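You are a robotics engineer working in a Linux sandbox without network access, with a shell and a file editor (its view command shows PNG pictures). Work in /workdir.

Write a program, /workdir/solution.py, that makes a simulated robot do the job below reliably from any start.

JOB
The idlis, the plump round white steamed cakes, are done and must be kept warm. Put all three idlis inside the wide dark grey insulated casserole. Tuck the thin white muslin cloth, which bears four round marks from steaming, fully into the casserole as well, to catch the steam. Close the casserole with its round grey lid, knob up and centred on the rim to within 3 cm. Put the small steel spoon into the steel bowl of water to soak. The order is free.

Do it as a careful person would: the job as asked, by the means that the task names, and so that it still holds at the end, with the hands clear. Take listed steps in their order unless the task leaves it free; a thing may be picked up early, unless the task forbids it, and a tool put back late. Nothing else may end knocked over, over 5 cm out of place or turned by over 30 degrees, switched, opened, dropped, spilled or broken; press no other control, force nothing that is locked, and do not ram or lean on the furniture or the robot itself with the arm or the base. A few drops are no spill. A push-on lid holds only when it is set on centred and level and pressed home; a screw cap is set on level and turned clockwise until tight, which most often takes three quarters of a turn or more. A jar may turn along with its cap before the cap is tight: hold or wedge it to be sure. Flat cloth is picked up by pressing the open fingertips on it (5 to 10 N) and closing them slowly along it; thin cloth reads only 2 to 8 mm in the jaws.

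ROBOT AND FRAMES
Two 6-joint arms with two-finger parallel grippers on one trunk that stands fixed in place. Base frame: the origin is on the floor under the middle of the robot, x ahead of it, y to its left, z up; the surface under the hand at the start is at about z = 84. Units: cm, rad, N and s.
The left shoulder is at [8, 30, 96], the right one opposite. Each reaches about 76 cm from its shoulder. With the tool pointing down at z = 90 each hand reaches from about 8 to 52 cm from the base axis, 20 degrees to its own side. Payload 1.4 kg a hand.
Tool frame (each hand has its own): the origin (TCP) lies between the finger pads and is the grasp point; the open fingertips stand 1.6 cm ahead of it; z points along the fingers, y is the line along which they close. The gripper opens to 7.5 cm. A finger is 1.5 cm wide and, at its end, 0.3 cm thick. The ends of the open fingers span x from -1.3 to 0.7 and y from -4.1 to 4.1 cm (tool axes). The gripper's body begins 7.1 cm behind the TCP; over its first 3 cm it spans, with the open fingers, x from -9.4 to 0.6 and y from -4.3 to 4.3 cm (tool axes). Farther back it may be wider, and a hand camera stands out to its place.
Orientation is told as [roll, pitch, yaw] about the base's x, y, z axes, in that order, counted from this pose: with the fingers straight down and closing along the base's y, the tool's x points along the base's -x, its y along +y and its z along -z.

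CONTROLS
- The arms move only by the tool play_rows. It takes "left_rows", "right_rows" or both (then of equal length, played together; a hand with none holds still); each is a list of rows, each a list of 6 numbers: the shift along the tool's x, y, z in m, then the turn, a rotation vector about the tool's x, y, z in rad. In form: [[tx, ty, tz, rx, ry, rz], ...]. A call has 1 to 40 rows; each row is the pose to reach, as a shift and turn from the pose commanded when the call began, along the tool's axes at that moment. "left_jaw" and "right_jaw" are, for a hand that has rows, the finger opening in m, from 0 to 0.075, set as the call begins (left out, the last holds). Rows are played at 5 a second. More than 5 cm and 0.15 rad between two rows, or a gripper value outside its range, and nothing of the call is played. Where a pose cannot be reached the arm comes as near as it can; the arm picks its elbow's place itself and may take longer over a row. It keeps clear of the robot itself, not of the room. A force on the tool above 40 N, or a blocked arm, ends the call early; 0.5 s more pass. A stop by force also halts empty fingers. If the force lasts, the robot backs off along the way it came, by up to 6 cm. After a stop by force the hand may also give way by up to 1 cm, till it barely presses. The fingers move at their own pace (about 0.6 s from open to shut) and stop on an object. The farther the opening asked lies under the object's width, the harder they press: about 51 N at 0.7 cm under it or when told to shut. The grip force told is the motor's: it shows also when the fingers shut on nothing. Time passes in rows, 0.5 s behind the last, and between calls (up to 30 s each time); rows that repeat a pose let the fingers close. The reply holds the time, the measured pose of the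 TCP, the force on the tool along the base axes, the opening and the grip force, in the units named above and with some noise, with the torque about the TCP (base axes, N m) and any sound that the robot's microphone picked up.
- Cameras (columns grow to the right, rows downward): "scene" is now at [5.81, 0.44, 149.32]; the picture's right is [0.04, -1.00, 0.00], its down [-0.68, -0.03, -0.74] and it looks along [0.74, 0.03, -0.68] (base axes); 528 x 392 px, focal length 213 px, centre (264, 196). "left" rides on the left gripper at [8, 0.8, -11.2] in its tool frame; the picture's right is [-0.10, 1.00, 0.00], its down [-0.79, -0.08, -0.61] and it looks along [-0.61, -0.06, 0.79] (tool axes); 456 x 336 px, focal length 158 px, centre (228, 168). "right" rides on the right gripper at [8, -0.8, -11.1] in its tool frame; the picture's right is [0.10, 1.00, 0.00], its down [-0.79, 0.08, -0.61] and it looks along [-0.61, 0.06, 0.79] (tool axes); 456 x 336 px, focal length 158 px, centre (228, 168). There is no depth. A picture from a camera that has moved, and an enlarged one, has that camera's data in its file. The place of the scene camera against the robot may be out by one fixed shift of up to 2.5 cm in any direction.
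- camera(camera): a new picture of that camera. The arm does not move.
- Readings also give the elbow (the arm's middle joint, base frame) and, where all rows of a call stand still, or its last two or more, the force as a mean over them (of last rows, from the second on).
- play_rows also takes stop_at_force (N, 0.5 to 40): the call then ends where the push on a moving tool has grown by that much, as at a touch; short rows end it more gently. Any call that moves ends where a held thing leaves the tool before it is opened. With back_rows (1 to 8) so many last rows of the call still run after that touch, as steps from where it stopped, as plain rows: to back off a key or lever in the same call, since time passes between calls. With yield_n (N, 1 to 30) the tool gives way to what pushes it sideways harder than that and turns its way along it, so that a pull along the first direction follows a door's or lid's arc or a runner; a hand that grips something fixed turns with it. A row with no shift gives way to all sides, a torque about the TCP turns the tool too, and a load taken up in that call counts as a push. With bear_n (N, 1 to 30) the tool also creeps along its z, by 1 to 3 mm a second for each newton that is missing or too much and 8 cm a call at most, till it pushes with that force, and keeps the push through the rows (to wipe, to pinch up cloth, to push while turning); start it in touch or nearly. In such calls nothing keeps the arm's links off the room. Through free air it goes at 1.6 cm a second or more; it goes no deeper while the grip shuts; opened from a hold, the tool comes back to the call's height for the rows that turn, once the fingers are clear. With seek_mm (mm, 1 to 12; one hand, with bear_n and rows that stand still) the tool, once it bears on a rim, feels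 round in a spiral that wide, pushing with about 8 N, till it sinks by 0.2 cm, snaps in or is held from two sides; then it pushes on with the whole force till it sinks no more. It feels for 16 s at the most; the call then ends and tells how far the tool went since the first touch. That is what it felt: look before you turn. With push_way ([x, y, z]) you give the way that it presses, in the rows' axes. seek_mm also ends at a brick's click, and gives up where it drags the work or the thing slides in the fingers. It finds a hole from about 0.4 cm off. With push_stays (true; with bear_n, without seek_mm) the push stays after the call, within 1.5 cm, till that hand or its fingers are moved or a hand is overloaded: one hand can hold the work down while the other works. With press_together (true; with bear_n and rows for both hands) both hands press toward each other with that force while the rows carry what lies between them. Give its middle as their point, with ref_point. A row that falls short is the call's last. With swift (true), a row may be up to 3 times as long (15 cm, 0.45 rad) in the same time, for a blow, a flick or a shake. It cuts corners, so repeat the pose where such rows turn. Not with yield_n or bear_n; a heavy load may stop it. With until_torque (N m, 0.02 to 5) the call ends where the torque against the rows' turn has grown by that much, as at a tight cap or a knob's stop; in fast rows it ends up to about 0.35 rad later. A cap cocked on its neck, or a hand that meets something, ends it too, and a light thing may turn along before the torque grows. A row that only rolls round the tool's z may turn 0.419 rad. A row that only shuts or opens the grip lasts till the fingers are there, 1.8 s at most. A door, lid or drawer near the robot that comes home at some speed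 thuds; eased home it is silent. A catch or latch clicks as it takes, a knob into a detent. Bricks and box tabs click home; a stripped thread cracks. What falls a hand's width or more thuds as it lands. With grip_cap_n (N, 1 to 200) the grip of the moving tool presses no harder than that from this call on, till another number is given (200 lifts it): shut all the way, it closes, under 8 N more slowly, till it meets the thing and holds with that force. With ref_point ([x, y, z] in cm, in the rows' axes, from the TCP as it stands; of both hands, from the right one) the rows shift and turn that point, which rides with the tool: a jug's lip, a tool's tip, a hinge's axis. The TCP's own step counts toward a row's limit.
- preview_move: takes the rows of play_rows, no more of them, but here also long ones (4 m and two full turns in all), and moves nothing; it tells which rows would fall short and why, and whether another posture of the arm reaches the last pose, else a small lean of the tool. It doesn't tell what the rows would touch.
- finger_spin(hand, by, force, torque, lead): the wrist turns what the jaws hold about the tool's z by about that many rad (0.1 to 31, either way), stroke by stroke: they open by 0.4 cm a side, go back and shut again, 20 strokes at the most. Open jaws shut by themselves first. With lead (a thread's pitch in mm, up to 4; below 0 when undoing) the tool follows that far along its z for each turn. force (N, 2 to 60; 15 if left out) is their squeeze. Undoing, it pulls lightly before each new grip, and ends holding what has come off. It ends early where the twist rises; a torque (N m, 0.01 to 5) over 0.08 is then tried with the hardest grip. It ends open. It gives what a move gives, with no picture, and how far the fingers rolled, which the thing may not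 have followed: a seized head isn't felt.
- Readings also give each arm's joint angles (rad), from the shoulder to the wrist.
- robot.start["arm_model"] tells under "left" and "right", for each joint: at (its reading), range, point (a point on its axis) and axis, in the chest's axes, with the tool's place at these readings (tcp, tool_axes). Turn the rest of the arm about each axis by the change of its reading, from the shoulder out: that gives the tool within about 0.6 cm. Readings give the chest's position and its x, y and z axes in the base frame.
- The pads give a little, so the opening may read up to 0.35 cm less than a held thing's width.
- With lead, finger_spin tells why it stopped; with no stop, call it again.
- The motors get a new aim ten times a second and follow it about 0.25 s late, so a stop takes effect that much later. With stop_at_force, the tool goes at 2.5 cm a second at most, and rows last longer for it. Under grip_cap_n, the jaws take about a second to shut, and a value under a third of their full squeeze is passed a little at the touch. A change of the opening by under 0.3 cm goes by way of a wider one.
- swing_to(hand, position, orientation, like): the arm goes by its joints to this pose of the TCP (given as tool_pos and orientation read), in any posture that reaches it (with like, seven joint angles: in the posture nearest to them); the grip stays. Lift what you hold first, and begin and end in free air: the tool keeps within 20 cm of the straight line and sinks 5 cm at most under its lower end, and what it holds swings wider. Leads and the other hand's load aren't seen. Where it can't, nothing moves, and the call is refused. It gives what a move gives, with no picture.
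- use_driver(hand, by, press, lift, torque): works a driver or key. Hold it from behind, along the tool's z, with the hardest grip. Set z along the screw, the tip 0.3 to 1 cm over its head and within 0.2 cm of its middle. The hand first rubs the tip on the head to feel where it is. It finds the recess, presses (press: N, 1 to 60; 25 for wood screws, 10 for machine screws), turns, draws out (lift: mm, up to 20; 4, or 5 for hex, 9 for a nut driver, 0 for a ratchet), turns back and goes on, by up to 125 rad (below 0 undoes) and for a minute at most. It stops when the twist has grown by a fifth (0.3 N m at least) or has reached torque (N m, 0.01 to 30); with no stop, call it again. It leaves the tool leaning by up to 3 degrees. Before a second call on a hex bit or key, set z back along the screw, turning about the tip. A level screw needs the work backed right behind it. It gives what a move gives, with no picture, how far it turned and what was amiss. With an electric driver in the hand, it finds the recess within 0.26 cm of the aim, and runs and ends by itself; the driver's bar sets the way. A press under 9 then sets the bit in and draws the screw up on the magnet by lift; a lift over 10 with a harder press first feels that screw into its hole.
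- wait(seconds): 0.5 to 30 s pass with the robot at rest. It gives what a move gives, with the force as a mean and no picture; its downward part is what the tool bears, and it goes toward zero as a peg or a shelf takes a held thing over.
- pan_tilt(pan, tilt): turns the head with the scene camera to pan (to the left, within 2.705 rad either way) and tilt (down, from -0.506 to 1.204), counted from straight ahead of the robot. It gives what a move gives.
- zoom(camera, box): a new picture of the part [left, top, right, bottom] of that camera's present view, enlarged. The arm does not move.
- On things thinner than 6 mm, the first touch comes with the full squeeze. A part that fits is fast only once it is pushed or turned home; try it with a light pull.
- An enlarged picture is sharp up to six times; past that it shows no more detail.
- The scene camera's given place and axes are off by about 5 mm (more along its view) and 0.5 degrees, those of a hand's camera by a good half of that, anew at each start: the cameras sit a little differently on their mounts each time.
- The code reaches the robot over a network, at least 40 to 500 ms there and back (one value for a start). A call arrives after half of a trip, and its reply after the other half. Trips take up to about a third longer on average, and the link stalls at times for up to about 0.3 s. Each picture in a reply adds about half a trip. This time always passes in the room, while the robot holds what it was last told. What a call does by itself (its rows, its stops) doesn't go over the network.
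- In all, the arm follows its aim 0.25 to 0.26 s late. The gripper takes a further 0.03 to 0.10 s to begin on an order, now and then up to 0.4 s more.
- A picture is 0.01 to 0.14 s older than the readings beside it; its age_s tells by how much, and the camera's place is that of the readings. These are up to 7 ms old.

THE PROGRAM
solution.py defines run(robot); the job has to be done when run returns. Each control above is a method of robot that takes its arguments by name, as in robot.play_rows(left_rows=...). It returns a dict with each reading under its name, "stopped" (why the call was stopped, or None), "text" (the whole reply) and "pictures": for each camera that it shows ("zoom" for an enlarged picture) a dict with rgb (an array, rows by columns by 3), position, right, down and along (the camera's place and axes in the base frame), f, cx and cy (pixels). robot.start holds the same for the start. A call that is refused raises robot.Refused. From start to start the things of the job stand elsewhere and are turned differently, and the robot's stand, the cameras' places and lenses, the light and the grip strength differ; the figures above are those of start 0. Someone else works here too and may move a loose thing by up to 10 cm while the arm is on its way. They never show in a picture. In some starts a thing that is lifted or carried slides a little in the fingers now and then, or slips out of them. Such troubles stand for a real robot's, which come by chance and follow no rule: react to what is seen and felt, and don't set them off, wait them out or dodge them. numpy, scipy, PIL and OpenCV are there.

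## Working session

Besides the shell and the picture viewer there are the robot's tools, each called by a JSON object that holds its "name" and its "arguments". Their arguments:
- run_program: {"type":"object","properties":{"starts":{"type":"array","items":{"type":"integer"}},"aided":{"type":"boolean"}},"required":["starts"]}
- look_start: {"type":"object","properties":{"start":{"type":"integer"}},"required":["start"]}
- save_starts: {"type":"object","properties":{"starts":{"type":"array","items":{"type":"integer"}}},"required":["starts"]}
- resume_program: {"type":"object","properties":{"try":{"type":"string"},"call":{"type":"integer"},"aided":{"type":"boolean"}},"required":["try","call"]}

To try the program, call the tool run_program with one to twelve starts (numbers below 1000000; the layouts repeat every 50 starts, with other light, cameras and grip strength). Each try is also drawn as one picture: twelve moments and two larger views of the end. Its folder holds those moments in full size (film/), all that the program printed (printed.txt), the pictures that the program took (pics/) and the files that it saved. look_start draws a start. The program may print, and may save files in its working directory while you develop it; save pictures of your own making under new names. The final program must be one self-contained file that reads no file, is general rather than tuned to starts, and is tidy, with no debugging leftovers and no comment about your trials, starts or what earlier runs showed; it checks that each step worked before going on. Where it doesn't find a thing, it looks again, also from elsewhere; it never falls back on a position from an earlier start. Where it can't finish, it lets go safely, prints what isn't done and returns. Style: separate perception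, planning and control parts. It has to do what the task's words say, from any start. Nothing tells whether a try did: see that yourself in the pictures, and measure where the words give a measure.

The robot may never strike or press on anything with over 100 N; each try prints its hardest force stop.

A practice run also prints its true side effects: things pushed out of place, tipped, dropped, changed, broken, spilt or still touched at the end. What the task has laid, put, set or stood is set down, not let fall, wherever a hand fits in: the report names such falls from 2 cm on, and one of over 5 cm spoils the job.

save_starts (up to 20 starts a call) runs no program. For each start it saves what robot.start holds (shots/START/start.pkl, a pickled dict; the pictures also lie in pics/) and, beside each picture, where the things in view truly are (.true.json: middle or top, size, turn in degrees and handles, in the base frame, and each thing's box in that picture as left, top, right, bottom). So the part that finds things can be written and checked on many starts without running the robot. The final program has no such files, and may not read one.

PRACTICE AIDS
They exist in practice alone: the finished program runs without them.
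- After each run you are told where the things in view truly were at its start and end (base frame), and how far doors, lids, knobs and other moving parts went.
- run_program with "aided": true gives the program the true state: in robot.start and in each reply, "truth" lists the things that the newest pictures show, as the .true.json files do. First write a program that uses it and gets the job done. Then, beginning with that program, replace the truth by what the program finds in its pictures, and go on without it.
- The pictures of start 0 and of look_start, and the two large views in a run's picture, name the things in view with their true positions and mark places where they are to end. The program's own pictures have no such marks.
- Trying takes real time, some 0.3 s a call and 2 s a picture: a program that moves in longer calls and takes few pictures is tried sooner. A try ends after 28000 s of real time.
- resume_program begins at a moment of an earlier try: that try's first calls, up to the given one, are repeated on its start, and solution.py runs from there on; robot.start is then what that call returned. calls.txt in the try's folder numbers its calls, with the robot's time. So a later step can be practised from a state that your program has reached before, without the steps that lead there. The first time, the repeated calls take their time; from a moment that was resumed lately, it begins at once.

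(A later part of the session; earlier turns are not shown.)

```bash
cd /workdir/dev && cat p3_planning.py p4_control.py
```

```text
# --------------------------------------------------------------------------- planning

def tool_axes(heading, tilt, roll=0.0, swing=0.0):
    """Fingers leaning by tilt toward heading and by swing to its left, then rolled about their own line."""
    heading, tilt, roll, swing = np.broadcast_arrays(heading, tilt, roll, swing)
    lean = rotation(np.multiply.outer(-tilt, [0.0, 1.0, 0.0])) @ rotation(np.multiply.outer(swing, [1.0, 0.0, 0.0]))
    return turn_z(heading) @ lean @ turn_z(roll) @ TOOL_DOWN


def wrist_angles(heading, axes):
    """Tilt, roll and swing of tool axes: the inverse of tool_axes."""
    local = turn_z(-np.asarray(heading)) @ axes @ TOOL_DOWN
    tilt = np.arctan2(-local[..., 0, 2], local[..., 2, 2])
    swing = np.arcsin(np.clip(-local[..., 1, 2], -1, 1))
    return tilt, np.arctan2(local[..., 1, 0], local[..., 1, 1]), swing


def transform(position, axes, points):
    """Tool points in the base frame, for one pose or an array of poses."""
    return np.asarray(position)[..., None, :] + np.asarray(points) @ np.swapaxes(axes, -1, -2)


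def combinations(*ranges):
    return [grid.ravel() for grid in np.meshgrid(*ranges, indexing="ij")]


class Reach:
    """What one arm can reach, and how its true pose differs from the pose that its motors tell."""

    def __init__(self, start, side):
        model = start["arm_model"][side]
        points = np.array(model["point"]) + start["chest position"]
        tool = np.array(model["tool_axes"]).T
        at, self.limits = np.array(model["at"]), np.array(model["range"])
        self.base = points[0][:2]
        self.shoulder = np.array([apart(points[1], self.base), points[1][2]])
        wrist = points[6] + tool[:, 2] * ((points[5] - points[6]) @ tool[:, 2])
        self.wrist = tool.T @ (wrist - model["tcp"] - start["chest position"])
        links = np.array([points[3] - points[1], points[4] - points[3], wrist - points[4]])
        self.upper, self.fore, self.link = np.linalg.norm(links, axis=1)
        rise = np.arctan2(links[:, 2], links[:, :2] @ unit(wrist[:2] - self.base))
        self.shoulder_zero, self.pitch_zero = at[1] + rise[0], at[4] - rise[1] + rise[2]
        self.offset, self.lean = np.zeros(3), np.eye(3)

    def heading(self, position):
        d = np.asarray(position)[..., :2] - self.base
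        return np.arctan2(d[..., 1], d[..., 0])

    def radius(self, position):
        return apart(position, self.base)

    def place(self, heading, radius, z):
        return at_height(self.base + np.asarray(radius)[..., None] * direction(heading), z)

    def learn(self, told, true):
        frame = turn_z(self.heading(told[0]))
        self.offset, self.lean = true[0] - told[0], frame.T @ true[1] @ told[1].T @ frame

    def to_true(self, position, axes):
        frame = turn_z(self.heading(position))
        return position + self.offset, frame @ self.lean @ np.swapaxes(frame, -1, -2) @ axes

    def to_told(self, position, axes):
        frame = turn_z(self.heading(position - self.offset))
        return position - self.offset, frame @ self.lean.T @ np.swapaxes(frame, -1, -2) @ axes

    def slack(self, position, axes):
        """How far the joint nearest to a stop is from it at a true pose; below 0 the pose is out of reach."""
        position, axes = self.to_told(position, axes)
        wrist = position + axes @ self.wrist
        tilt, roll, swing = wrist_angles(self.heading(wrist), axes)
        out = self.radius(wrist) - self.link * np.sin(tilt) - self.shoulder[0]
        up = wrist[..., 2] + self.link * np.cos(tilt) - self.shoulder[1]
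        span = np.hypot(out, up)
        bend = np.arccos(np.clip((span ** 2 - self.upper ** 2 - self.fore ** 2) / (2 * self.upper * self.fore), -1, 1))
        upper = np.arctan2(up, out) + np.arctan2(self.fore * np.sin(bend), self.upper + self.fore * np.cos(bend))
        pitch = self.pitch_zero + upper - bend - tilt + np.pi / 2
        return np.min([0.12 * (self.upper + self.fore - 0.25 - span), 2.5 - bend, 1.3 - np.abs(swing),
                       self.shoulder_zero - upper - self.limits[1][0], self.limits[4][1] - np.abs(pitch),
                       self.limits[6][1] - np.abs(roll)], axis=0)

    def least_tilt(self, position, tilt=0.0, roll=0.0, swing=0.0, slack=0.06):
        """For each position, the least tilt from the given one upward at which it is within reach."""
        position = np.atleast_2d(position)
        tilts = np.broadcast_to(tilt, len(position))[:, None] + np.radians(np.arange(0, 76, 2.0))
        parts = [np.repeat(np.broadcast_to(v, len(position)), tilts.shape[1]) for v in (self.heading(position), roll, swing)]
        axes = tool_axes(parts[0], tilts.ravel(), parts[1], parts[2])
        room = np.minimum(self.slack(np.repeat(position, tilts.shape[1], axis=0), axes), slack).reshape(tilts.shape)
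        return tilts[np.arange(len(position)), room.argmax(1)]

    def eased(self, position, axes, slack=0.06):
        """The pose with its fingers tilted outward just enough to be within reach."""
        if self.slack(position, axes) >= slack:
            return position, axes
        tilt, roll, swing = wrist_angles(self.heading(position), axes)
        return position, tool_axes(self.heading(position), self.least_tilt(position, tilt, roll, swing, slack)[0], roll, swing)

    def upright(self, position, tilt=0.0, roll=0.0, slack=0.12):
        """The pose at this position with the fingers as steep as they can be."""
        position = np.asarray(position, float)
        return position, tool_axes(self.heading(position), self.least_tilt(position, tilt, roll, 0.0, slack)[0], roll)


def hand_spheres(opening):
    """Spheres (x, y, z, radius in tool axes) that cover the hand. The first TIPS of them are the fingertips."""
    half = opening / 2
    finger = [(-0.3, 0.15, 1.1, 0.5), (-0.4, 0.2, 0.0, 0.7), (-0.3, 0.5, -1.6, 0.9), (-2.2, 0.4, -1.6, 0.8),
              (-0.4, 1.0, -3.2, 1.1), (-4.0, 0.8, -3.2, 1.0), (-0.5, 1.3, -5.0, 1.2), (-3.2, 1.3, -5.0, 1.2),
              (-6.0, 1.3, -5.0, 1.2), (-8.6, 1.3, -5.0, 1.2), (-0.5, 1.3, -6.6, 1.2), (-8.4, 1.3, -6.6, 1.2)]
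    spheres = [(x, side * (half + y), z, r) for x, y, z, r in finger for side in (-1, 1)]
    spheres += [(x, y, -8.3, 1.7) for x in (-7.8, -4.4, -1.0) for y in (-2.8, 0.0, 2.8)]
    spheres += [(-4.4, 0, -12.0, 3.4), (-4.4, 0, -16.6, 4.6), (-4.4, 0, -24.0, 5.0)]
    spheres += [(1.0, 0, -12.0, 0.9), (3.0, 0, -12.0, 0.9), (5.0, 0, -12.0, 0.9), (6.5, 0, -12.0, 0.9), (8.5, 0, -12.0, 1.8)]
    return np.array(spheres, float)


TIPS = 4
CAMERA_PLACE = np.array([8.0, 0.0, -11.1])
TIP_CORNERS = np.array([[-1.0, 0.0, 1.6], [0.65, 0.0, 1.6]])


def lowest_tip(axes, opening):
    """How far below the TCP the lowest corner of the fingertips is."""
    corners = np.r_[TIP_CORNERS + [0, opening / 2 + 0.2, 0], TIP_CORNERS - [0, opening / 2 + 0.2, 0]]
    return -(axes[..., 2, :] @ corners.T).min(-1)


class Obstacles:
    """The counter and upright tubes standing on it: (centre, inner radius, outer radius, top)."""

    def __init__(self, tubes):
        self.tubes = tubes

    def distance(self, points, counter=True):
        nearest = points[..., 2] - COUNTER_Z if counter else np.full(points.shape[:-1], np.inf)
        for centre, inner, outer, top in self.tubes:
            radial = apart(points, centre)
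            across = np.maximum(inner - radial, radial - outer) if inner > 0 else radial - outer
            above = points[..., 2] - top
            outside = np.hypot(np.maximum(across, 0), np.maximum(above, 0))
            nearest = np.minimum(nearest, outside + np.minimum(np.maximum(across, above), 0))
        return nearest

    def clearance(self, position, axes, spheres):
        return (self.distance(transform(position, axes, spheres[:, :3])) - spheres[:, 3]).min(-1)

    def working_clearance(self, position, axes, opening):
        """Like clearance for the bare hand, but the fingertips may touch what they stand on."""
        spheres = hand_spheres(opening)
        walls = Obstacles([tube for tube in self.tubes if tube[3] > CASSEROLE_FLOOR_Z])
        tips = walls.distance(transform(position, axes, spheres[:TIPS, :3]), counter=False) - spheres[:TIPS, 3]
        return np.minimum(tips.min(-1), self.clearance(position, axes, spheres[TIPS:]))


def obstacles_in(scene, without=None):
    """The scene's obstacles, leaving out one idli, the "lid" or just its "knob"."""
    tubes = [(idli.centre, 0, apart(idli.outline, idli.centre).max(), COUNTER_Z + 2 * IDLI_HALF_HEIGHT)
             for idli in scene.idlis if idli is not without]
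    if scene.casserole is not None:
        tubes += [(scene.casserole, CASSEROLE_INNER, CASSEROLE_RADIUS, CASSEROLE_TOP_Z),
                  (scene.casserole, 0, CASSEROLE_RADIUS, CASSEROLE_FLOOR_Z)]
        tubes += [(scene.casserole + spot, 0, IDLI_RADIUS - 0.6, CASSEROLE_FLOOR_Z + 2 * IDLI_HALF_HEIGHT)
                  for spot in scene.stowed]
    if scene.lid is not None and without != "lid":
        tubes += [(scene.lid, 0, LID_RADIUS, scene.lid_foot + 1.8), (scene.lid, 0, 9.0, scene.lid_foot + 3.2)]
        if without != "knob":
            tubes.append((scene.lid, 0, KNOB_RADIUS, scene.lid_foot + LID_HEIGHT))
    if scene.bowl is not None:
        tubes += [(scene.bowl, BOWL_FLOOR_RADIUS + 0.2, BOWL_RADIUS, COUNTER_Z + 2.5),
                  (scene.bowl, BOWL_RADIUS - 1.0, BOWL_RADIUS + 0.1, BOWL_TOP_Z)]
    return Obstacles(tubes)


def sweep(reach, start, goal, height=0.0, pull=0.0):
    """A path that rises to a height, swings about the shoulder, drawn in by pull, and sinks to the goal.

    On the way the fingers tilt outward as far as reach demands.
    """
    ends = np.array([start[0], goal[0]])
    headings, radii = reach.heading(ends), reach.radius(ends)
    angles = np.array([wrist_angles(h, pose[1]) for h, pose in zip(headings, (start, goal))])
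    rises = np.maximum(height - ends[:, 2], 0.0)
    count = int(max(np.linalg.norm(ends[1] - ends[0]) / 1.5, np.abs(angles[1] - angles[0]).max() / 0.06, 2)) + 1
    up, down = (np.linspace(0, 1, int(rise) + 2)[:-1] for rise in rises)
    share = np.r_[np.zeros(len(up)), np.linspace(0, 1, count), np.ones(len(down))]
    tops = ends[:, 2] + rises
    z = np.r_[ends[0, 2] + up * rises[0], np.linspace(*tops, count), ends[1, 2] + down[::-1] * rises[1]]
    heading = headings[0] + share * (headings[1] - headings[0])
    positions = reach.place(heading, radii[0] + share * (radii[1] - radii[0]) - pull * np.sin(np.pi * share), z)
    tilt, roll, swing = (angles[0] + share[:, None] * (angles[1] - angles[0])).T
    extra = reach.least_tilt(positions, tilt, roll, swing, 0.04) - tilt
    extra = ndimage.uniform_filter1d(ndimage.maximum_filter1d(extra, 3, mode="nearest"), 3, mode="nearest")
    extra[[0, -1]] = 0.0
    return positions, tool_axes(heading, tilt + extra, roll, swing)


def plan_path(reach, obstacles, start, goal, spheres, margin=2.0, lowest=0.0):
    """A sweep from start to goal that keeps the spheres off the obstacles and is no higher than it need be."""
    ends = [obstacles.clearance(*pose, spheres) for pose in (start, goal)]
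    floor = max(start[0][2], goal[0][2], lowest)
    wide = abs(reach.heading(start[0]) - reach.heading(goal[0])) > 1.1
    inward = 0.35 * wide * abs(reach.radius(start[0]) - reach.radius(goal[0]))
    detours = sorted((0.06 * (extra + pull), extra, pull) for extra in (0, 2, 4, 6, 8, 10, 12, 15, 18, 22) for pull in (0, 6, 12))
    best_cost, best = np.inf, None
    for cost, extra, pull in detours:
        if cost >= best_cost:
            break
        positions, axes = sweep(reach, start, goal, floor + extra, inward + pull)
        wanted = np.minimum.reduce([np.full(len(positions), margin)] + [
            end + 0.12 * np.linalg.norm(positions - pose[0], axis=1) - 0.3 for end, pose in zip(ends, (start, goal))])
        lack = shortfall(obstacles.clearance(positions, axes, spheres), wanted).max()
        lack += 20 * shortfall(reach.slack(positions, axes)[1:-1], 0.0).max()
        if lack < 0.7 * margin and cost + lack < best_cost:
            best_cost, best = cost + lack, (positions, axes)
            note = ('path', extra, pull, 'lack', lack)
    if best is None:
        raise Trouble("there is no free path for the hand")
    if note[-1] > 0.1 or note[1] > 8: DEBUG.append(note)
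    return best


def shortfall(value, wanted):
    return np.maximum(wanted - value, 0.0)


def cheapest(cost, usable, what):
    if not usable.any():
        raise Unreachable(f"the hand finds no way to {what}")
    return np.where(usable, cost, np.inf).argmin()


IDLI_HOVER, IDLI_GRIP = 3.4, 4.0


def idli_pinch(idli, axes):
    """TCP positions at which open fingers with these axes stand evenly on either side of an idli, and its width there."""
    across = unit(axes[..., :2, 1])
    spread = (idli.outline - idli.centre) @ np.swapaxes(np.atleast_2d(across), -1, -2)
    low, high = spread.min(0).reshape(across.shape[:-1]), spread.max(0).reshape(across.shape[:-1])
    z = COUNTER_Z + 0.3 + lowest_tip(axes, JAW_OPEN)
    depth = (COUNTER_Z + IDLI_HALF_HEIGHT - z + 0.45 * axes[..., 2, 0]) / axes[..., 2, 2]
    pad = -0.45 * axes[..., :2, 0] + depth[..., None] * axes[..., :2, 2]
    return at_height(idli.centre + across * ((low + high) / 2)[..., None] - pad, z), high - low


def hidden_share(casserole, cameras, points):
    """For each camera place, the share of points on the counter that the casserole hides."""
    rim_level = np.minimum((CASSEROLE_TOP_Z - COUNTER_Z) / (cameras[:, 2] - COUNTER_Z), 1.0)
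    steps = rim_level[:, None, None, None] * np.linspace(0, 1, 6)[:, None]
    lines = points[None, :, None] + steps * (cameras[:, None, None, :2] - points[None, :, None])
    return (apart(lines, casserole).min(-1) < CASSEROLE_RADIUS).mean(-1)


def plan_idli_grasp(reach, scene, idli):
    """A grasp across the narrow side of an idli, from which the hand's camera sees it and the counter around it."""
    obstacles = obstacles_in(scene, idli)
    heading, tilt = combinations(np.radians(np.arange(0, 360, 5)), np.radians(np.arange(-20, 46, 2.5)))
    axes = tool_axes(heading, tilt)
    positions, width = idli_pinch(idli, axes)
    slack = np.minimum(reach.slack(positions, axes), reach.slack(positions + IDLI_HOVER * UP, axes))
    room = np.minimum.reduce([obstacles.working_clearance(positions + lift * UP, axes, JAW_OPEN) for lift in (0, 2, 4)])
    _, roll, swing = wrist_angles(reach.heading(positions), axes)
    cost = (4 * shortfall(7.0, width) + 6 * shortfall(7.3, width) + 2 * tilt ** 2 + 0.25 * np.abs(roll)
            + 6 * shortfall(slack, 0.15) + 1.5 * shortfall(room, 1.5) ** 2)
    ring = direction(np.linspace(0, 2 * np.pi, 12, endpoint=False))
    for radius, weight in ((IDLI_RADIUS + 1.0, 3.0), (10.0, 2.0)):
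        cost += weight * hidden_share(scene.casserole, positions + IDLI_HOVER * UP + axes @ CAMERA_PLACE, idli.centre + radius * ring)
    best = cheapest(cost, (slack > 0.01) & (room > 0.2), "grasp an idli")
    DEBUG.append(('idli grasp', 'w', width[best].round(2), 'min', width.min().round(2), 'tilt', np.degrees(tilt[best]).round(), 'roll', np.degrees(roll[best]).round(), 'slack', slack[best].round(2), 'room', room[best].round(1)))
< truncated lines 272-432 >
...e = at_height(lid + (LID_RADIUS - 0.5) * direction(np.linspace(0, 2 * np.pi, 48, endpoint=False)), foot_z + 0.5)
    return np.c_[(edge - position) @ axes, np.full(48, 0.5)]


SPOON_OPENING, SPOON_RELEASE = 3.2, 2.4


def spoon_points():
    """Points along the spoon's underside in its own axes: toward the head, across, up from the counter."""
    handle = [[s, 0.0, np.interp(s, SPOON_STATIONS, SPOON_HEIGHTS) - 0.2] for s in np.arange(-9.4, 3.5, 0.8)]
    return np.array(handle + [[6.3, 0.0, 0.0], [8.0, 0.0, 0.3], [9.45, 0.0, 0.9]] + [
        [s, side * half, 1.1] for s, half in ((4.6, 1.7), (6.2, 1.95), (8.0, 1.5)) for side in (-1, 1)])


def spoon_grasps(spoon, station, heading, lean, bank):
    """Poses that close on the handle at a station, leaning along the spoon and banked about it."""
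    axes = tool_axes(heading, 0.0, 0.0, bank) @ rotation(np.multiply.outer(-lean, [0.0, 1.0, 0.0]))
    handle = at_height(spoon.centre + np.multiply.outer(station, direction(spoon.heading)),
                       COUNTER_Z + np.interp(station, SPOON_STATIONS, SPOON_HEIGHTS) - 0.1)
    z = COUNTER_Z + 0.1 + lowest_tip(axes, SPOON_OPENING)
    depth = (handle[..., 2] - z + 0.25 * axes[..., 2, 0]) / axes[..., 2, 2]
    return handle + 0.25 * axes[..., 0] - depth[..., None] * axes[..., 2], axes


def in_spoon_axes(spoon, position, axes):
    frame = turn_z(spoon.heading)
    return (position - at_height(spoon.centre, COUNTER_Z)) @ frame, frame.T @ axes


def spoon_rests(bowl):
    """Poses of the spoon with its head at the bowl's floor and its handle over the rim, and what each costs."""
    heading, slope, bank = combinations(np.radians(np.arange(0, 360, 10)), np.radians([30, 33, 36, 40]),
                                        np.radians(np.arange(-70, 71, 10)))
    axes = (turn_z(heading) @ rotation(np.multiply.outer(slope, [0.0, 1.0, 0.0]))
            @ rotation(np.multiply.outer(bank, [1.0, 0.0, 0.0])))
    tip = axes @ [SPOON_LENGTH / 2, 0.0, 0.9]
    lowest = (axes[:, 2] @ spoon_points().T).min(1)
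    origins = at_height(bowl + (BOWL_FLOOR_RADIUS - 0.9) * direction(heading) - tip[:, :2], BOWL_FLOOR_Z + 0.3 - lowest)
    return origins, axes, 0.6 * bank ** 2 + 4 * (slope - slope.min())


def spoon_setdowns(reach, obstacles, rests, grip):
    """The best pose to lay the spoon in the bowl for a grip given in spoon axes, and its cost."""
    origins, frames, cost = rests
    positions, axes = origins + frames @ grip[0], frames @ grip[1]
    slack = reach.slack(positions, axes)
    keep = slack > 0.02
    if not keep.any():
        return None, np.inf
    positions, axes, cost, slack = (v[keep] for v in (positions, axes, cost, slack))
    spheres = hand_spheres(SPOON_RELEASE)
    room = np.minimum(obstacles.clearance(positions, axes, spheres), obstacles.clearance(positions - 2 * axes[..., 2], axes, spheres))
    raised = reach.slack(positions + 6 * UP - 3 * axes[..., 2], axes)
    cost = cost + 8 * shortfall(slack, 0.15) + 3 * shortfall(raised, 0.05) + 1.5 * shortfall(room, 1.4) ** 2
    cost = np.where(room > 0.2, cost, np.inf)
    best = cost.argmin()
    spoon_setdowns.info = (np.flatnonzero(keep)[best], slack[best], room[best], raised[best])
    return (positions[best], axes[best]), cost[best]


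def plan_spoon_setdown(reach, obstacles, bowl, grip):
    pose, cost = spoon_setdowns(reach, obstacles, spoon_rests(bowl), grip)
    if not np.isfinite(cost):
        raise Unreachable("the hand finds no way to lay the spoon in the bowl")
    return pose


def plan_spoon_grasp(reach, obstacles, spoon, bowl):
    """Station, heading, lean and bank of a grasp from which the spoon can also be laid in the bowl."""
    station, flip, lean, bank = combinations([-3.0, -1.5, 0.0], [0.0, np.pi], np.radians(np.arange(-40, 41, 10)),
                                             np.radians(np.arange(-24, 25, 6)))
    heading = spoon.heading + flip
    positions, axes = spoon_grasps(spoon, station, heading, lean, bank)
    slack = np.minimum(reach.slack(positions, axes), reach.slack(positions + 3 * UP, axes))
    room = obstacles.working_clearance(positions, axes, SPOON_OPENING)
    cost = 0.6 * lean ** 2 + (10 - station) * bank ** 2 + 6 * shortfall(slack, 0.15) + 1.5 * shortfall(room, 1.5) ** 2
    cost[(slack < 0.01) | (room < 0.3)] = np.inf
    rests, total = spoon_rests(bowl), np.full(len(cost), np.inf)
    for i in np.argsort(cost):
        if cost[i] < total.min():
            total[i] = cost[i] + spoon_setdowns(reach, obstacles, rests, in_spoon_axes(spoon, positions[i], axes[i]))[1]
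    best = cheapest(total, np.isfinite(total), "carry the spoon to the bowl")
    spoon_setdowns(reach, obstacles, rests, in_spoon_axes(spoon, positions[best], axes[best]))
    k = spoon_setdowns.info[0]
    DEBUG.append(('spoon grasp st', station[best], 'lean', np.degrees(lean[best]).round(), 'bank', np.degrees(bank[best]).round(), 'slack', slack[best], 'room', room[best], 'cost', cost[best], total[best], '| rest slope', [30, 33, 36, 40][k // 15 % 4], 'bank', -70 + 10 * (k % 15), np.round(spoon_setdowns.info[1:], 2)))
    return station[best], heading[best], lean[best], bank[best]


# --------------------------------------------------------------------------- control

class Head:
    """The head camera, giving enlarged pictures that are located on the counter map."""

    def __init__(self, robot, counter):
        self.robot, self.counter = robot, counter
        self.wide = View(robot.start["pictures"]["scene"])
        self.aimed_at = self.located = None
        self.shift = np.zeros(3)

    def picture(self, centre, span):
        """A picture that is span high about a place on the counter, with the camera where it is told to be."""
        line = at_height(centre, COUNTER_Z + 2) - self.wide.position * [0.5, 0.0, 1.0]
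        if self.aimed_at is None or apart(self.aimed_at, centre) > 1:
            self.robot.pan_tilt(pan=float(np.arctan2(line[1], line[0])),
                                tilt=float(np.clip(np.arctan2(-line[2], np.hypot(*line[:2])), 0.2, 1.2)))
            self.aimed_at, self.located = np.array(centre[:2]), None
        rows, columns = self.wide.rgb.shape[:2]
        share = min(span * self.wide.f / np.linalg.norm(line) / rows, 1.0)
        half = np.array([columns, rows]) * share / 2
        box = np.round(np.r_[np.array([columns, rows]) / 2 - half, np.array([columns, rows]) / 2 + half])
        view = View(self.robot.zoom(camera="scene", box=[int(v) for v in box])["pictures"]["zoom"])
        return view.nudged(np.r_[self.shift, 0, 0, 0])

    def look(self, centre, span=54.0):
        view = self.picture(centre, span)
        if self.located is None:
            self.located = self.counter.locate(view, 0.8, 0.012)
            if self.located is None or self.counter.debug[0] < 100: DEBUG.append(('head', getattr(self.counter, 'debug', None), self.located is not None))
        return view if self.located is None else view.placed(self.located.position, self.located.axes)


class Arm:
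    """One arm, commanded in true poses."""

    def __init__(self, robot, side, counter):
        self.robot, self.side, self.counter = robot, side, counter
        self.reach = Reach(robot.start, side)
        self.read(robot.start)
        self.aim = self.told
        camera = View(robot.start["pictures"][side])
        self.mount = self.told[1].T @ (camera.position - self.told[0]), self.told[1].T @ camera.axes
        self.mount_shift = np.zeros(3)

    def read(self, reply):
        side = self.side
        axes = Rotation.from_euler("xyz", reply[side + "_orientation"]).as_matrix() @ TOOL_DOWN
        self.told = np.array(reply[side + "_tool_pos"], float), axes
        self.force = np.array(reply[side + "_wrist_force"], float)
        self.opening = float(reply[side + "_width"])
        self.grip = float(reply[side + "_gripper_force"])
        self.stopped = reply.get("stopped")
        self.fell_short = any("out of reach" in key for key in reply)

    @property
    def pose(self):
        return self.reach.to_true(*self.told)

    def play(self, positions, axes, jaw=None, **options):
        """Plays told poses as rows, and keeps track of the pose that the arm then aims at."""
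        origin, frame = self.aim
        rows = np.c_[(positions - origin) @ frame / 100, rotvec(frame.T @ axes)]
        options[self.side + "_rows"] = rows.tolist()
        if jaw is not None:
            options[self.side + "_jaw"] = float(np.clip(jaw, 0, JAW_OPEN)) / 100
        self.read(self.robot.play_rows(**options))
        DEBUG.append(('  play', self.side[0], len(rows), self.pose[0].round(2), 'lag', (self.told[0] - positions[-1]).round(2), 'F', self.force, 'w', self.opening, self.grip, self.stopped or '', 'SHORT' if self.fell_short else ''))
        self.aim = self.told if self.stopped or self.fell_short else (positions[-1], axes[-1])

    def follow(self, positions, axes, step=3.0, jaw=None, relative=False, hold=1, **options):
        """Moves smoothly through true poses. With relative, the arm's present lag behind its aim is carried along."""
        positions, axes = self.reach.to_told(np.atleast_2d(positions), np.reshape(axes, (-1, 3, 3)))
        if relative:
            positions, axes = positions + self.aim[0] - self.told[0], self.aim[1] @ self.told[1].T @ axes
        positions, axes = np.r_[[self.aim[0]], positions], np.r_[[self.aim[1]], axes]
        turns = rotvec(axes[1:] @ np.swapaxes(axes[:-1], 1, 2))
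        lengths = np.maximum(np.linalg.norm(np.diff(positions, axis=0), axis=1) / step,
                             np.linalg.norm(turns, axis=1) / min(0.045 * step, 0.11))
        clock = np.r_[0, np.cumsum(lengths + 1e-6)]
        count = int(np.ceil(1.25 * clock[-1]))
        share = np.arange(1, count + 1) / count
        index = np.interp((share - np.sin(2 * np.pi * share) * 0.035) * clock[-1], clock, np.arange(len(clock)))
        index = np.r_[index, np.repeat(index[-1], hold)]
        leg = np.minimum(index.astype(int), len(turns) - 1)
        part = (index - leg)[:, None]
        row_positions = positions[leg] + part * (positions[leg + 1] - positions[leg])
        row_axes = rotation(part * turns[leg]) @ axes[leg]
        for rows in np.array_split(np.arange(len(index)), int(np.ceil(len(index) / 38))):
            self.play(row_positions[rows], row_axes[rows], jaw, **options)
            if self.stopped or self.fell_short and np.linalg.norm(self.told[0] - row_positions[rows[-1]]) > 2.0:
                return False
            jaw = None
        return True

    def shift(self, change, step=1.5, **options):
        position, axes = self.pose
        return self.follow(position + change, axes, step, relative=True, **options)

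    def line_up(self, position, across=0.15, along=0.7):
        """Makes one small horizontal correction toward a position, and tells whether none was needed.

        The shoulder sticks in short moves toward or away from it, so those are left out where they can be.
        """
        here, axes = self.pose
        miss = (position - here) * [1, 1, 0]
        sideways = at_height(unit(axes[:2, 1]), 0.0)
        DEBUG.append(('miss', round(miss @ sideways, 2), np.linalg.norm(miss).round(2)))
        if np.linalg.norm(miss) > along:
            self.shift(miss)
        elif abs(miss @ sideways) > across:
            self.shift(sideways * (miss @ sideways))
        else:
            return True
        return False

    def glide(self, poses, step=2.0):
        """Moves through poses on direct lines, tilting the fingers where reach demands it."""
        poses = [self.reach.eased(*pose, 0.02) for pose in poses]
        legs = [sweep(self.reach, start, goal) for start, goal in zip([self.pose] + poses, poses)]
        return self.follow(*(np.concatenate([leg[part][1:] for leg in legs]) for part in (0, 1)), step)

    def sink_to(self, z, step=0.6):
        for _ in range(2):
            if abs(z - self.pose[0][2]) > 0.2:
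                self.shift((z - self.pose[0][2]) * UP, step)

    def press(self, depth):
        """Aims below what the fingertips touch; the soft joints turn that into a push of a few newtons."""
        lean = self.pose[1][:, 2] * [1, 1, 0]
        self.shift(-depth * (UP + 0.5 * lean), 0.5, hold=2)

    def stand(self, rows, jaw=None, **options):
        self.play(np.repeat([self.aim[0]], rows, 0), np.repeat([self.aim[1]], rows, 0), jaw, **options)

    def seek(self, force, radius):
        """Bears down and feels round until the load drops into its seat. The arm's aim is unknown afterwards."""
        self.stand(5, bear_n=force, seek_mm=10 * radius, push_way=(-UP @ self.aim[1]).tolist())
        DEBUG.append(('SEEK', self.robot.log[-1][2]['text'].split('went since the first touch')[-1][:24].replace('\n', ' | ')))

    def rise_free(self, height):
        """Rises into free air, where the arm rests close to its aim and so tells it again."""
        self.shift(height * UP, 1.0, hold=2)
        self.aim = self.told

    def jaws(self, opening, force=None, rows=3):
        self.stand(rows, opening, **({} if force is None else {"grip_cap_n": force}))

    def calibrate_camera(self):
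        """Finds the camera's true place on the hand from the open fingertips, seen against the floor."""
        view = View(self.robot.zoom(camera=self.side, box=[152, 100, 304, 212])["pictures"]["zoom"])
        shift = mount_shift(view.placed(*self.mount))
        DEBUG.append(('mount', self.side, shift))
        if shift is not None:
            self.mount_shift = shift
        return shift is not None

    def look(self, locate=True):
        """A picture from the hand, with its true camera. Updates what is known of the hand's true pose."""
        view = View(self.robot.camera(camera=self.side)["pictures"][self.side])
        told_axes = view.axes @ self.mount[1].T
        told = view.position - told_axes @ self.mount[0], told_axes
        place = self.mount[0] + self.mount_shift
        on_hand = view.placed(place, self.mount[1])
        for part in hand_outline(self.opening):
            on_hand.hide(part)
        position, axes = self.reach.to_true(*told)
        view = view.placed(position + axes @ place, axes @ self.mount[1])
        located = self.counter.locate(view) if locate else None
        self.located = located is not None
        if located is None:
            DEBUG.append(('look', 'not located', locate and getattr(self.counter, 'debug', None)))
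            return view
        axes = located.axes @ self.mount[1].T
        self.reach.learn(told, (located.position - axes @ place, axes))
        DEBUG.append(('look', self.side[0], self.counter.debug, 'at', self.pose[0].round(2), 'off', self.reach.offset.round(2), 'lean', np.degrees(rotvec(self.reach.lean)).round(1)))
        return located
```

```bash
cd /workdir/dev && cat p5_task.py p6_main.py dbg.py
```

```text
# --------------------------------------------------------------------------- the job

@dataclass
class Load:
    """What a hand holds: the least opening that tells it is there, and how to put it back."""
    name: str
    least: float
    taken_at: tuple
    spheres: np.ndarray = None


class Job:
    def __init__(self, robot):
        self.refused = robot.Refused
        self.counter, self.scene = CounterMap(), Scene()
        self.head = Head(robot, self.counter)
        self.left, self.right = (Arm(robot, side, self.counter) for side in ("left", "right"))
        self.load = None

    # ---- moving

    def check_load(self, arm):
        if self.load is not None and arm.opening < self.load.least:
            name, self.load = self.load.name, None
            raise Trouble(f"the {name} is not in the fingers")

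    def move(self, arm, motion):
        """Runs a motion, which tells whether it got through. One stopped by a load's slide is taken up again."""
        for _ in range(4):
            done = motion()
            if not done and self.load is not None:
                slid = "left the tool" in str(arm.stopped)
                arm.jaws(0.0, rows=2)
                self.check_load(arm)
                if slid:
                    continue
            if not done:
                break
            self.check_load(arm)
            return
        raise Trouble(f"the {arm.side} arm was stopped on its way")

    def travel(self, arm, goal, step=3.0, jaw=None, without=None, **options):
        """Takes the hand, with what it holds, to a pose on a path clear of the known things."""
        spheres = hand_spheres(max(arm.opening, jaw or 0))
        if self.load is not None and self.load.spheres is not None:
            spheres = np.r_[spheres, self.load.spheres]
        obstacles, goal = obstacles_in(self.scene, without), arm.reach.eased(*goal, 0.02)

        def motion():
            positions, axes = plan_path(arm.reach, obstacles, arm.pose, goal, spheres, **options)
            return arm.follow(positions[1:], axes[1:], step, jaw)

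        self.move(arm, motion)

    def glide(self, arm, pose, step=2.0):
        self.move(arm, lambda: arm.glide([pose], step))

    def lift(self, arm, height, step=1.0):
        position, axes = arm.pose
        self.glide(arm, (position + height * UP, axes), step)

    def park(self, arm, heading=1.8):
        """Takes the hand off the counter and out of the head camera's sight."""
        position = arm.reach.place(heading if arm is self.left else -heading, 25.0, 102.0)
        if np.linalg.norm(arm.pose[0] - position) > 4:
            self.travel(arm, arm.reach.upright(position, 0.25), step=4.0, lowest=102.0)

    def approach(self, arm, plan, spot, stages, jaw, without=None):
        """Nears a grasp in stages (up, back), looking after each and following a thing that has been moved."""
        stage = 0
        for _ in range(len(stages) + 4):
            position, axes = plan()
            up, back = stages[stage]
            self.travel(arm, (position + up * UP - back * axes[:, 2], axes), 2.0 if stage else 4.0, jaw, without, margin=1.5)
            moved = spot(arm.look())
            if moved is not None and moved > 2.0:
                stage = max(stage - 1, 0)
            elif stage + 1 < len(stages):
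                stage += 1
            elif moved is None:
                raise Trouble("a thing is not where it was seen")
            else:
                return position, axes
        raise Trouble("a thing does not stay in its place")

    def carry_to(self, arm, plan, hover, spot, step, without=None):
        """Carries the load until it hovers over its goal, following the vessel if that has been moved."""
        for _ in range(4):
            position, axes = plan()
            self.travel(arm, hover(position, axes), step, without=without, margin=2.5)
            view = arm.look()
            moved = spot(view)
            if moved is None:
                raise Trouble("the vessel is not where it was seen")
            if moved < 0.7:
                return position, axes
        raise Trouble("the vessel does not stay in its place")

    def release(self, arm, opening, rows=3):
        self.check_load(arm)
        self.load = None
        arm.jaws(opening, force=200, rows=rows)

    def let_go(self, arm):
        """After trouble: puts what is still held back where it was taken, and opens the hand."""
        if self.load is not None:
            try:
                self.travel(arm, self.load.taken_at, 1.5, without=self.load.name, margin=1.5)
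            except Trouble as trouble:
                print(f"Could not put it back: {trouble}.")
                if self.load is not None:
                    arm.shift((COUNTER_Z - arm.pose[0][2]) * UP, 0.5, stop_at_force=12.0)
        self.load = None
        arm.jaws(min(arm.opening + 3.5, JAW_OPEN), force=200)

    # ---- looking

    def prepare(self):
        for arm in (self.right, self.left):
            self.park(arm)
            if not arm.calibrate_camera():
                self.park(arm, 2.1)
                arm.calibrate_camera()
        self.map_counter()

    def map_counter(self):
        """Maps the counter, corrects the head camera's height by the known sizes of things, and finds them."""
        views = [None] * len(SECTORS)
        for i in np.argsort([abs(y) for _, y in SECTORS]):
            views[i] = self.head.look(SECTORS[i])
            self.counter.add(views[i])
        sights = list(zip(views, SECTORS))
        rings = []
        for finder, measure, order in ((find_casserole, measure_casserole, -1), (find_bowl, measure_bowl, 1), (find_knob, measure_lid, -1)):
            centre = search(finder, sights[::order])
            if centre is not None:
                rings.append(measure(facing(sights, centre), centre))
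        error = height_error(rings) if rings else 0.0
        DEBUG.append(('height error', error, [round(height_error([r]), 2) for r in rings]))
        foot = at_height(views[1].position, COUNTER_Z)
        scale = 1 - error / (views[1].position[2] - COUNTER_Z)
        self.head.shift, self.head.located = np.array([0.0, 0.0, -error]), None
        views = [view.placed(foot + scale * (view.position - foot), view.axes) for view in views]
        self.scene.update(list(zip(views, SECTORS)))
        self.counter.forget()
        for view in views:
            self.counter.add(view, self.scene.things())

    def look_around(self, closely=False):
        """Finds things anew with the head camera and, if closely, also from hands held over the counter."""
        sights = [(self.head.look(middle), middle) for middle in SECTORS]
        for arm, headings in ((self.left, (0.1, -0.5)), (self.right, (0.4, -0.2, -0.8))) if closely else ():
            for heading in headings:
                self.travel(arm, within_reach(arm.reach, arm.reach.place(heading, 62.0, 108.0)), 4.0, JAW_OPEN, lowest=108.0)
                sights.append((arm.look(), arm.pose[0][:2]))
            self.park(arm)
        self.scene.update(sights)
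        for view, _ in sights[:len(SECTORS)]:
            self.counter.add(view, self.scene.things())

    def head_view(self, place):
        return self.head.look(min(SECTORS, key=lambda middle: apart(middle, place)))

    def spot_casserole(self, hand_view=None):
        scene = self.scene
        moved = scene.spot_casserole(self.head_view(scene.casserole))
        if moved is None and hand_view is not None:
            return scene.spot("casserole", find_casserole(hand_view, scene.casserole, 13.0, 0.4), 0.7)
        return moved

    def spot_bowl(self, view):
        near = self.scene.bowl
        found = find_bowl(self.head_view(near), near, 12.0)
        return self.scene.spot("bowl", find_bowl(view, near, 12.0) if found is None else found, 0.5)

    # ---- the steps

    def pick_idli(self, arm, idli):
        scene = self.scene
        self.approach(arm, lambda: plan_idli_grasp(arm.reach, scene, idli),
                      lambda view: scene.spot_idli(view, idli), [(6.0, 9.0), (IDLI_HOVER, 0.0)], JAW_OPEN, idli)
        for _ in range(4):
            if arm.line_up(idli_pinch(idli, arm.pose[1])[0]):
                break
            if scene.spot_idli(arm.look(), idli) is None:
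                raise Trouble("the idli is not where it was seen")
        arm.sink_to(idli_pinch(idli, arm.pose[1])[0][2] - 0.1)
        arm.jaws(0.0, force=IDLI_GRIP, rows=2)
        position, axes = arm.pose
        held = Held((axes.T @ (at_height(idli.centre, COUNTER_Z + IDLI_HALF_HEIGHT) - position)) * [1, 0, 1], axes.T @ UP)
        self.load = Load("idli", 1.0, arm.pose, held.disc(IDLI_RADIUS + 0.3, IDLI_HALF_HEIGHT))
        self.check_load(arm)
        scene.idlis = [other for other in scene.idlis if other is not idli]
        return held

    def stow_idli(self, idli):
        """Sets an idli down in the casserole and tells where, counted from its middle."""
        arm, scene = self.right, self.scene
        self.head_view(scene.casserole)
        held = self.pick_idli(arm, idli)
        position, axes = self.carry_to(
            arm, lambda: plan_idli_stowing(arm.reach, scene, held),
            lambda position, axes: (at_height(position, CASSEROLE_TOP_Z + 5.0), axes), self.spot_casserole, 3.5)
        self.travel(arm, (position, axes), 2.5, margin=1.0)
        self.release(arm, JAW_OPEN)
        return (position + axes @ held.middle)[:2] - scene.casserole

    def hand_over_idli(self, idli):
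        """The left hand brings an idli that the right hand cannot grasp nearer to it."""
        arm, scene = self.left, self.scene
        scene.find_spoon()
        held = self.pick_idli(arm, idli)
        position, axes = plan_idli_handover(arm.reach, self.right.reach, scene, held)
        self.travel(arm, (position, axes), 2.5, margin=1.5, lowest=COUNTER_Z + 6)
        self.release(arm, JAW_OPEN)
        self.lift(arm, 4.0, 1.5)

    def pinch(self, arm, position, axes):
        """Presses the open fingertips on the cloth and gathers a fold between them."""
        self.glide(arm, (position + 0.5 * UP, axes), 1.0)
        arm.sink_to(position[2])
        arm.press(3.5)
        for _ in range(4):
            if arm.opening > 0.9:
                arm.jaws(0.0, force=6.0, rows=2)
        arm.jaws(0.0, force=200, rows=2)
        self.load = Load("cloth", 0.08, (position + UP, axes))
        self.check_load(arm)

    def tuck_cloth(self):
        arm, scene = self.right, self.scene
        position, axes = self.approach(arm, lambda: plan_cloth_pinch(arm.reach, obstacles_in(scene), scene.cloth),
                                       scene.spot_cloth, [(6.0, 9.0), (3.0, 2.0)], CLOTH_OPENING)
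        self.pinch(arm, position, axes)
        for pose in plan_cloth_lift(arm.reach, scene.cloth, position + axes @ TIP_CORNERS[1], scene.lid):
            self.glide(arm, pose, 1.5)
        self.lay_cloth(arm)

    def tuck_cloth_from_rim(self, bearing):
        arm, scene = self.right, self.scene
        self.head_view(scene.casserole)
        position, axes = self.approach(arm, lambda: plan_rim_pinch(arm.reach, scene.casserole, bearing),
                                       self.spot_casserole, [(5.0, 2.0)], RIM_OPENING)
        self.pinch(arm, position, axes)
        for rise in (8.0, 21.0):
            self.glide(arm, within_reach(arm.reach, position + rise * UP), 1.5)
        self.lay_cloth(arm)

    def lay_cloth(self, arm):
        scene, height = self.scene, arm.pose[0][2]
        for _ in range(3):
            way = plan_cloth_laying(arm.reach, scene.casserole, height)
            self.glide(arm, way[0], 2.5)
            moved = self.spot_casserole()
            if moved is None:
                raise Trouble("the casserole is not where it was seen")
            if moved < 1.0:
                break
        for pose in way[1:]:
            self.glide(arm, pose, 1.5)
        self.release(arm, 5.0, rows=5)
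        self.lift(arm, 8.0, 1.5)

    def close_lid(self):
        arm, scene = self.right, self.scene
        position, axes = self.approach(
            arm, lambda: plan_knob_grasp(arm.reach, obstacles_in(scene, "knob"), scene.lid, scene.lid_foot, scene.casserole),
            lambda view: scene.spot("lid", find_knob(view, scene.lid, 12.0, scene.lid_foot, 1.4)), [(3.0, 9.0), (1.5, 5.0)], JAW_OPEN)
        position, axes = knob_pose(scene.lid, scene.lid_foot, axes)
        self.glide(arm, (position, axes), 1.0)
        arm.look()
        for _ in range(2):
            if arm.line_up(position, 0.25, 0.5):
                break
        arm.sink_to(position[2])
        arm.jaws(0.0, force=200, rows=4)
        self.load = Load("lid", 1.8, arm.pose, lid_spheres(*arm.pose, scene.lid, scene.lid_foot))
        self.check_load(arm)
        wrist = wrist_angles(arm.reach.heading(arm.pose[0]), arm.pose[1])
        grip = knob_grip(scene.lid, scene.lid_foot, *arm.pose)
        self.lift(arm, 4.0)
        for _ in range(3):
            position, axes = knob_pose(scene.casserole, CASSEROLE_SEAT_Z, tool_axes(arm.reach.heading(scene.casserole), *wrist), grip)
            self.travel(arm, (position + 7.0 * UP, axes), 2.0, without="lid", margin=2.5)
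            if scene.casserole_stands(self.head_view(scene.casserole), scene.casserole):
                break
            aside = arm.reach.heading(position) - 0.65
            self.glide(arm, (arm.reach.place(aside, arm.reach.radius(position), position[2] + 7.0), tool_axes(aside, *wrist)))
            if self.spot_casserole() is None:
                raise Trouble("the casserole is not where it was seen")
        else:
            raise Trouble("the casserole does not stay in its place")
        self.seat(arm, position, axes)
        self.release(arm, JAW_OPEN, rows=4)
        scene.lid, scene.lid_foot = scene.casserole, CASSEROLE_SEAT_Z
        arm.rise_free(8.0)

    def seat(self, arm, position, axes):
        """Lowers the lid. As the rim takes its weight, the aim gives up what it had added for the arm's sag."""
        inward = -at_height(direction(arm.reach.heading(position)), 0.0)
        if self.scene.lid_foot == COUNTER_Z:
            position = position + LID_GIVE * inward
        for height in (3.0, 0.7):
            arm.look()
            self.move(arm, lambda: arm.follow(position + height * UP, axes, 0.7, relative=True))
        self.move(arm, lambda: arm.follow(position + 0.25 * inward - 1.0 * UP, axes, 0.5, hold=2))

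    def lay_spoon(self):
        arm, scene = self.left, self.scene
        grasp = []

        def plan():
            grasp[:] = plan_spoon_grasp(arm.reach, obstacles_in(scene), scene.spoon, scene.bowl)
            return spoon_grasps(scene.spoon, *grasp)

        def spot(view):
            before = scene.spoon
            moved = scene.spot("spoon", find_spoon(view.without(scene.things()), before.centre, 12.0))
            return moved and moved + 8 * np.linalg.norm(direction(scene.spoon.heading) - direction(before.heading))

        self.head_view(scene.bowl)
        self.approach(arm, plan, spot, [(5.0, 7.0), (3.5, 0.0)], SPOON_OPENING)
        position, _ = spoon_grasps(scene.spoon, *grasp)
        for _ in range(3):
            if arm.line_up(position, 0.25, 0.7):
                break
        arm.sink_to(position[2] - 0.2)
        arm.jaws(0.0, force=200, rows=4)
        grip = in_spoon_axes(scene.spoon, *arm.pose)
        points = (spoon_points() - grip[0]) @ grip[1]
        self.load = Load("spoon", 0.1, arm.pose, np.c_[points, np.full(len(points), 0.3)])
        self.check_load(arm)
        self.lift(arm, 4.0)
        position, axes = self.carry_to(arm, lambda: plan_spoon_setdown(arm.reach, obstacles_in(scene), scene.bowl, grip),
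                                       lambda position, axes: (position + 8 * UP - 2 * axes[:, 2], axes), self.spot_bowl, 2.5)
        self.glide(arm, (position + 3.0 * UP, axes), 1.0)
        self.move(arm, lambda: arm.follow(position, axes, 0.6, relative=True))
        self.release(arm, SPOON_RELEASE, rows=4)
        self.glide(arm, (position - 5 * axes[:, 2] + 0.5 * UP, axes), 1.0)

    # ---- the whole

    def attempt(self, arm, step, *arguments):
        """Runs a step, clears the hand and looks at what came of it. Gives the step's result or its trouble."""
        DEBUG.append(('=====', step.__name__))
        try:
            outcome = step(*arguments)
        except (Trouble, self.refused) as trouble:
            print(f"Trouble: {trouble}.")
            DEBUG.append(('TROUBLE', trouble))
            outcome = trouble
            self.let_go(arm)
        self.park(arm)
        self.look_around()
        return outcome

    def require(self, what, seen):
        """Looks again, also from the hands, for a thing that seen() does not confirm."""
        for closely in (False, True, None):
            if seen():
                return
            if closely is None:
                raise Unseen(f"{what} cannot be found")
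            DEBUG.append(('REQUIRE', what, closely))
            self.look_around(closely)

    def stow_idlis(self):
        scene = self.scene
        self.require("the casserole", lambda: scene.casserole is not None)
        failures = 0
        while len(scene.stowed) < IDLI_COUNT:
            if failures > 6:
                raise Trouble("an idli could not be moved")
            self.require("an idli", lambda: scene.idlis)
            before, count = scene.casserole_mouth(), len(scene.idlis)
            idli = sorted(scene.idlis, key=lambda idli: self.right.reach.radius(idli.centre))[failures // 2 % count]
            outcome = self.attempt(self.right, self.stow_idli, idli)
            arrival = scene.casserole_mouth().arrival(before, CASSEROLE_FLOOR_Z + IDLI_HALF_HEIGHT)
            if arrival is not None and not isinstance(outcome, Exception):
                scene.stowed.append(outcome)
            elif arrival is not None and len(scene.idlis) < count:
                scene.stowed.append(arrival)
            else:
                failures += 1
                if isinstance(outcome, Unreachable) and scene.idlis:
                    self.attempt(self.left, self.hand_over_idli, min(scene.idlis, key=lambda i: apart(i.centre, idli.centre)))

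    def stow_cloth(self):
        scene = self.scene
        self.require("the casserole", lambda: scene.casserole is not None)
        before = scene.casserole_mouth()
        for attempts_left in range(6, -1, -1):
            mouth = scene.casserole_mouth()
            bearing = mouth.draped(before)
            if bearing is None and scene.cloth is None and mouth.arrival(before, CASSEROLE_FLOOR_Z) is not None:
                return
            if not attempts_left:
                raise Trouble("the cloth is not fully inside")
            if bearing is not None:
                self.attempt(self.right, self.tuck_cloth_from_rim, bearing)
            else:
                self.require("the cloth", lambda: scene.cloth is not None)
                self.attempt(self.right, self.tuck_cloth)

    def close_casserole(self):
        scene = self.scene
        self.require("the casserole", lambda: scene.casserole is not None)
        for tolerance in (0.8, 0.8, 1.2, 1.6, 2.0, 2.4):
            self.require("the lid", lambda: scene.lid_seen)
            if not scene.closed(tolerance):
                self.attempt(self.right, self.close_lid)
            if scene.closed(tolerance):
                return
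        raise Trouble("the lid does not sit centred on the rim")

    def soak_spoon(self):
        scene = self.scene

        def on_counter():
            scene.find_spoon()
            return scene.spoon is not None

        self.require("the bowl", lambda: scene.bowl is not None)
        before = scene.bowl_mouth()
        for _ in range(6):
            self.require("the spoon", on_counter)
            self.attempt(self.left, self.lay_spoon)
            if scene.bowl_mouth().arrival(before, BOWL_FLOOR_Z) is not None and not on_counter():
                return
        raise Trouble("the spoon could not be laid in the bowl")

    def work(self):
        self.prepare()
        undone = []
        for goal, part in (("idlis in the casserole", self.stow_idlis), ("cloth in the casserole", self.stow_cloth),
                           ("casserole closed", self.close_casserole), ("spoon in the water", self.soak_spoon)):
            try:
                part()
            except (Trouble, self.refused) as trouble:
                undone.append(f"{goal} ({trouble})")
        print("Not done: " + "; ".join(undone) + "." if undone else "The job is done.")


def run(robot):
    Job(robot).work()


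import pickle, time, traceback
np.set_printoptions(suppress=True, precision=2, linewidth=250)
class _Debug:
    lines = []
    def append(self, item):
        self.lines.append(' '.join(('%.2f' % x if isinstance(x, float) else str(x)) for x in item).replace('np.int64', '').replace('np.float64', ''))
DEBUG = _Debug()
class Logged:
    def __init__(self, robot):
        self.r = robot; self.start = robot.start; self.Refused = robot.Refused; self.log = [('start', {}, robot.start)]; self.last = {}
    def __getattr__(self, name):
        f = getattr(self.r, name)
        def g(**kw):
            out = f(**kw)
            self.log.append((name, kw, out))
            if name != 'pan_tilt': DEBUG.lines.append('#%d' % (len(self.log) - 1) + (' pic' if out.get('pictures') else '') + ' ')
            for k, t in enumerate(out.get('truth') or []):
                if 'centre' in t and t['name'] in ('idli', 'muslin cloth', 'casserole lid', 'spoon', 'insulated casserole', 'water bowl'):
                    seen = self.last.setdefault(t['name'], [])
                    if not any(np.abs(np.array(c) - t['centre']).max() < 0.25 for c in seen[-6:]):
                        seen.append(t['centre']); DEBUG.lines.append('TRUE %s %s %s' % (t['name'], t['centre'], [t.get('yaw'), t.get('tilt')] if 'yaw' in t else t.get('top_z')))
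            if 'thud' in out['text'] or 'sound' in out['text']: DEBUG.lines.append('SOUND ' + ' | '.join(l for l in out['text'].split('\n') if 'thud' in l or 'sound' in l))
            return out
        return g
_run = run
def run(robot):
    robot = Logged(robot)
    try: _run(robot)
    except Exception:
        DEBUG.lines.append(traceback.format_exc()); print(traceback.format_exc()[-600:])
    finally:
        for n, kw, o in robot.log:
            o.pop('text', None)
        pickle.dump(robot.log, open('log.pkl', 'wb'))
        open('debug.txt', 'w').write('\n'.join(DEBUG.lines).replace(' \n', ' '))
```

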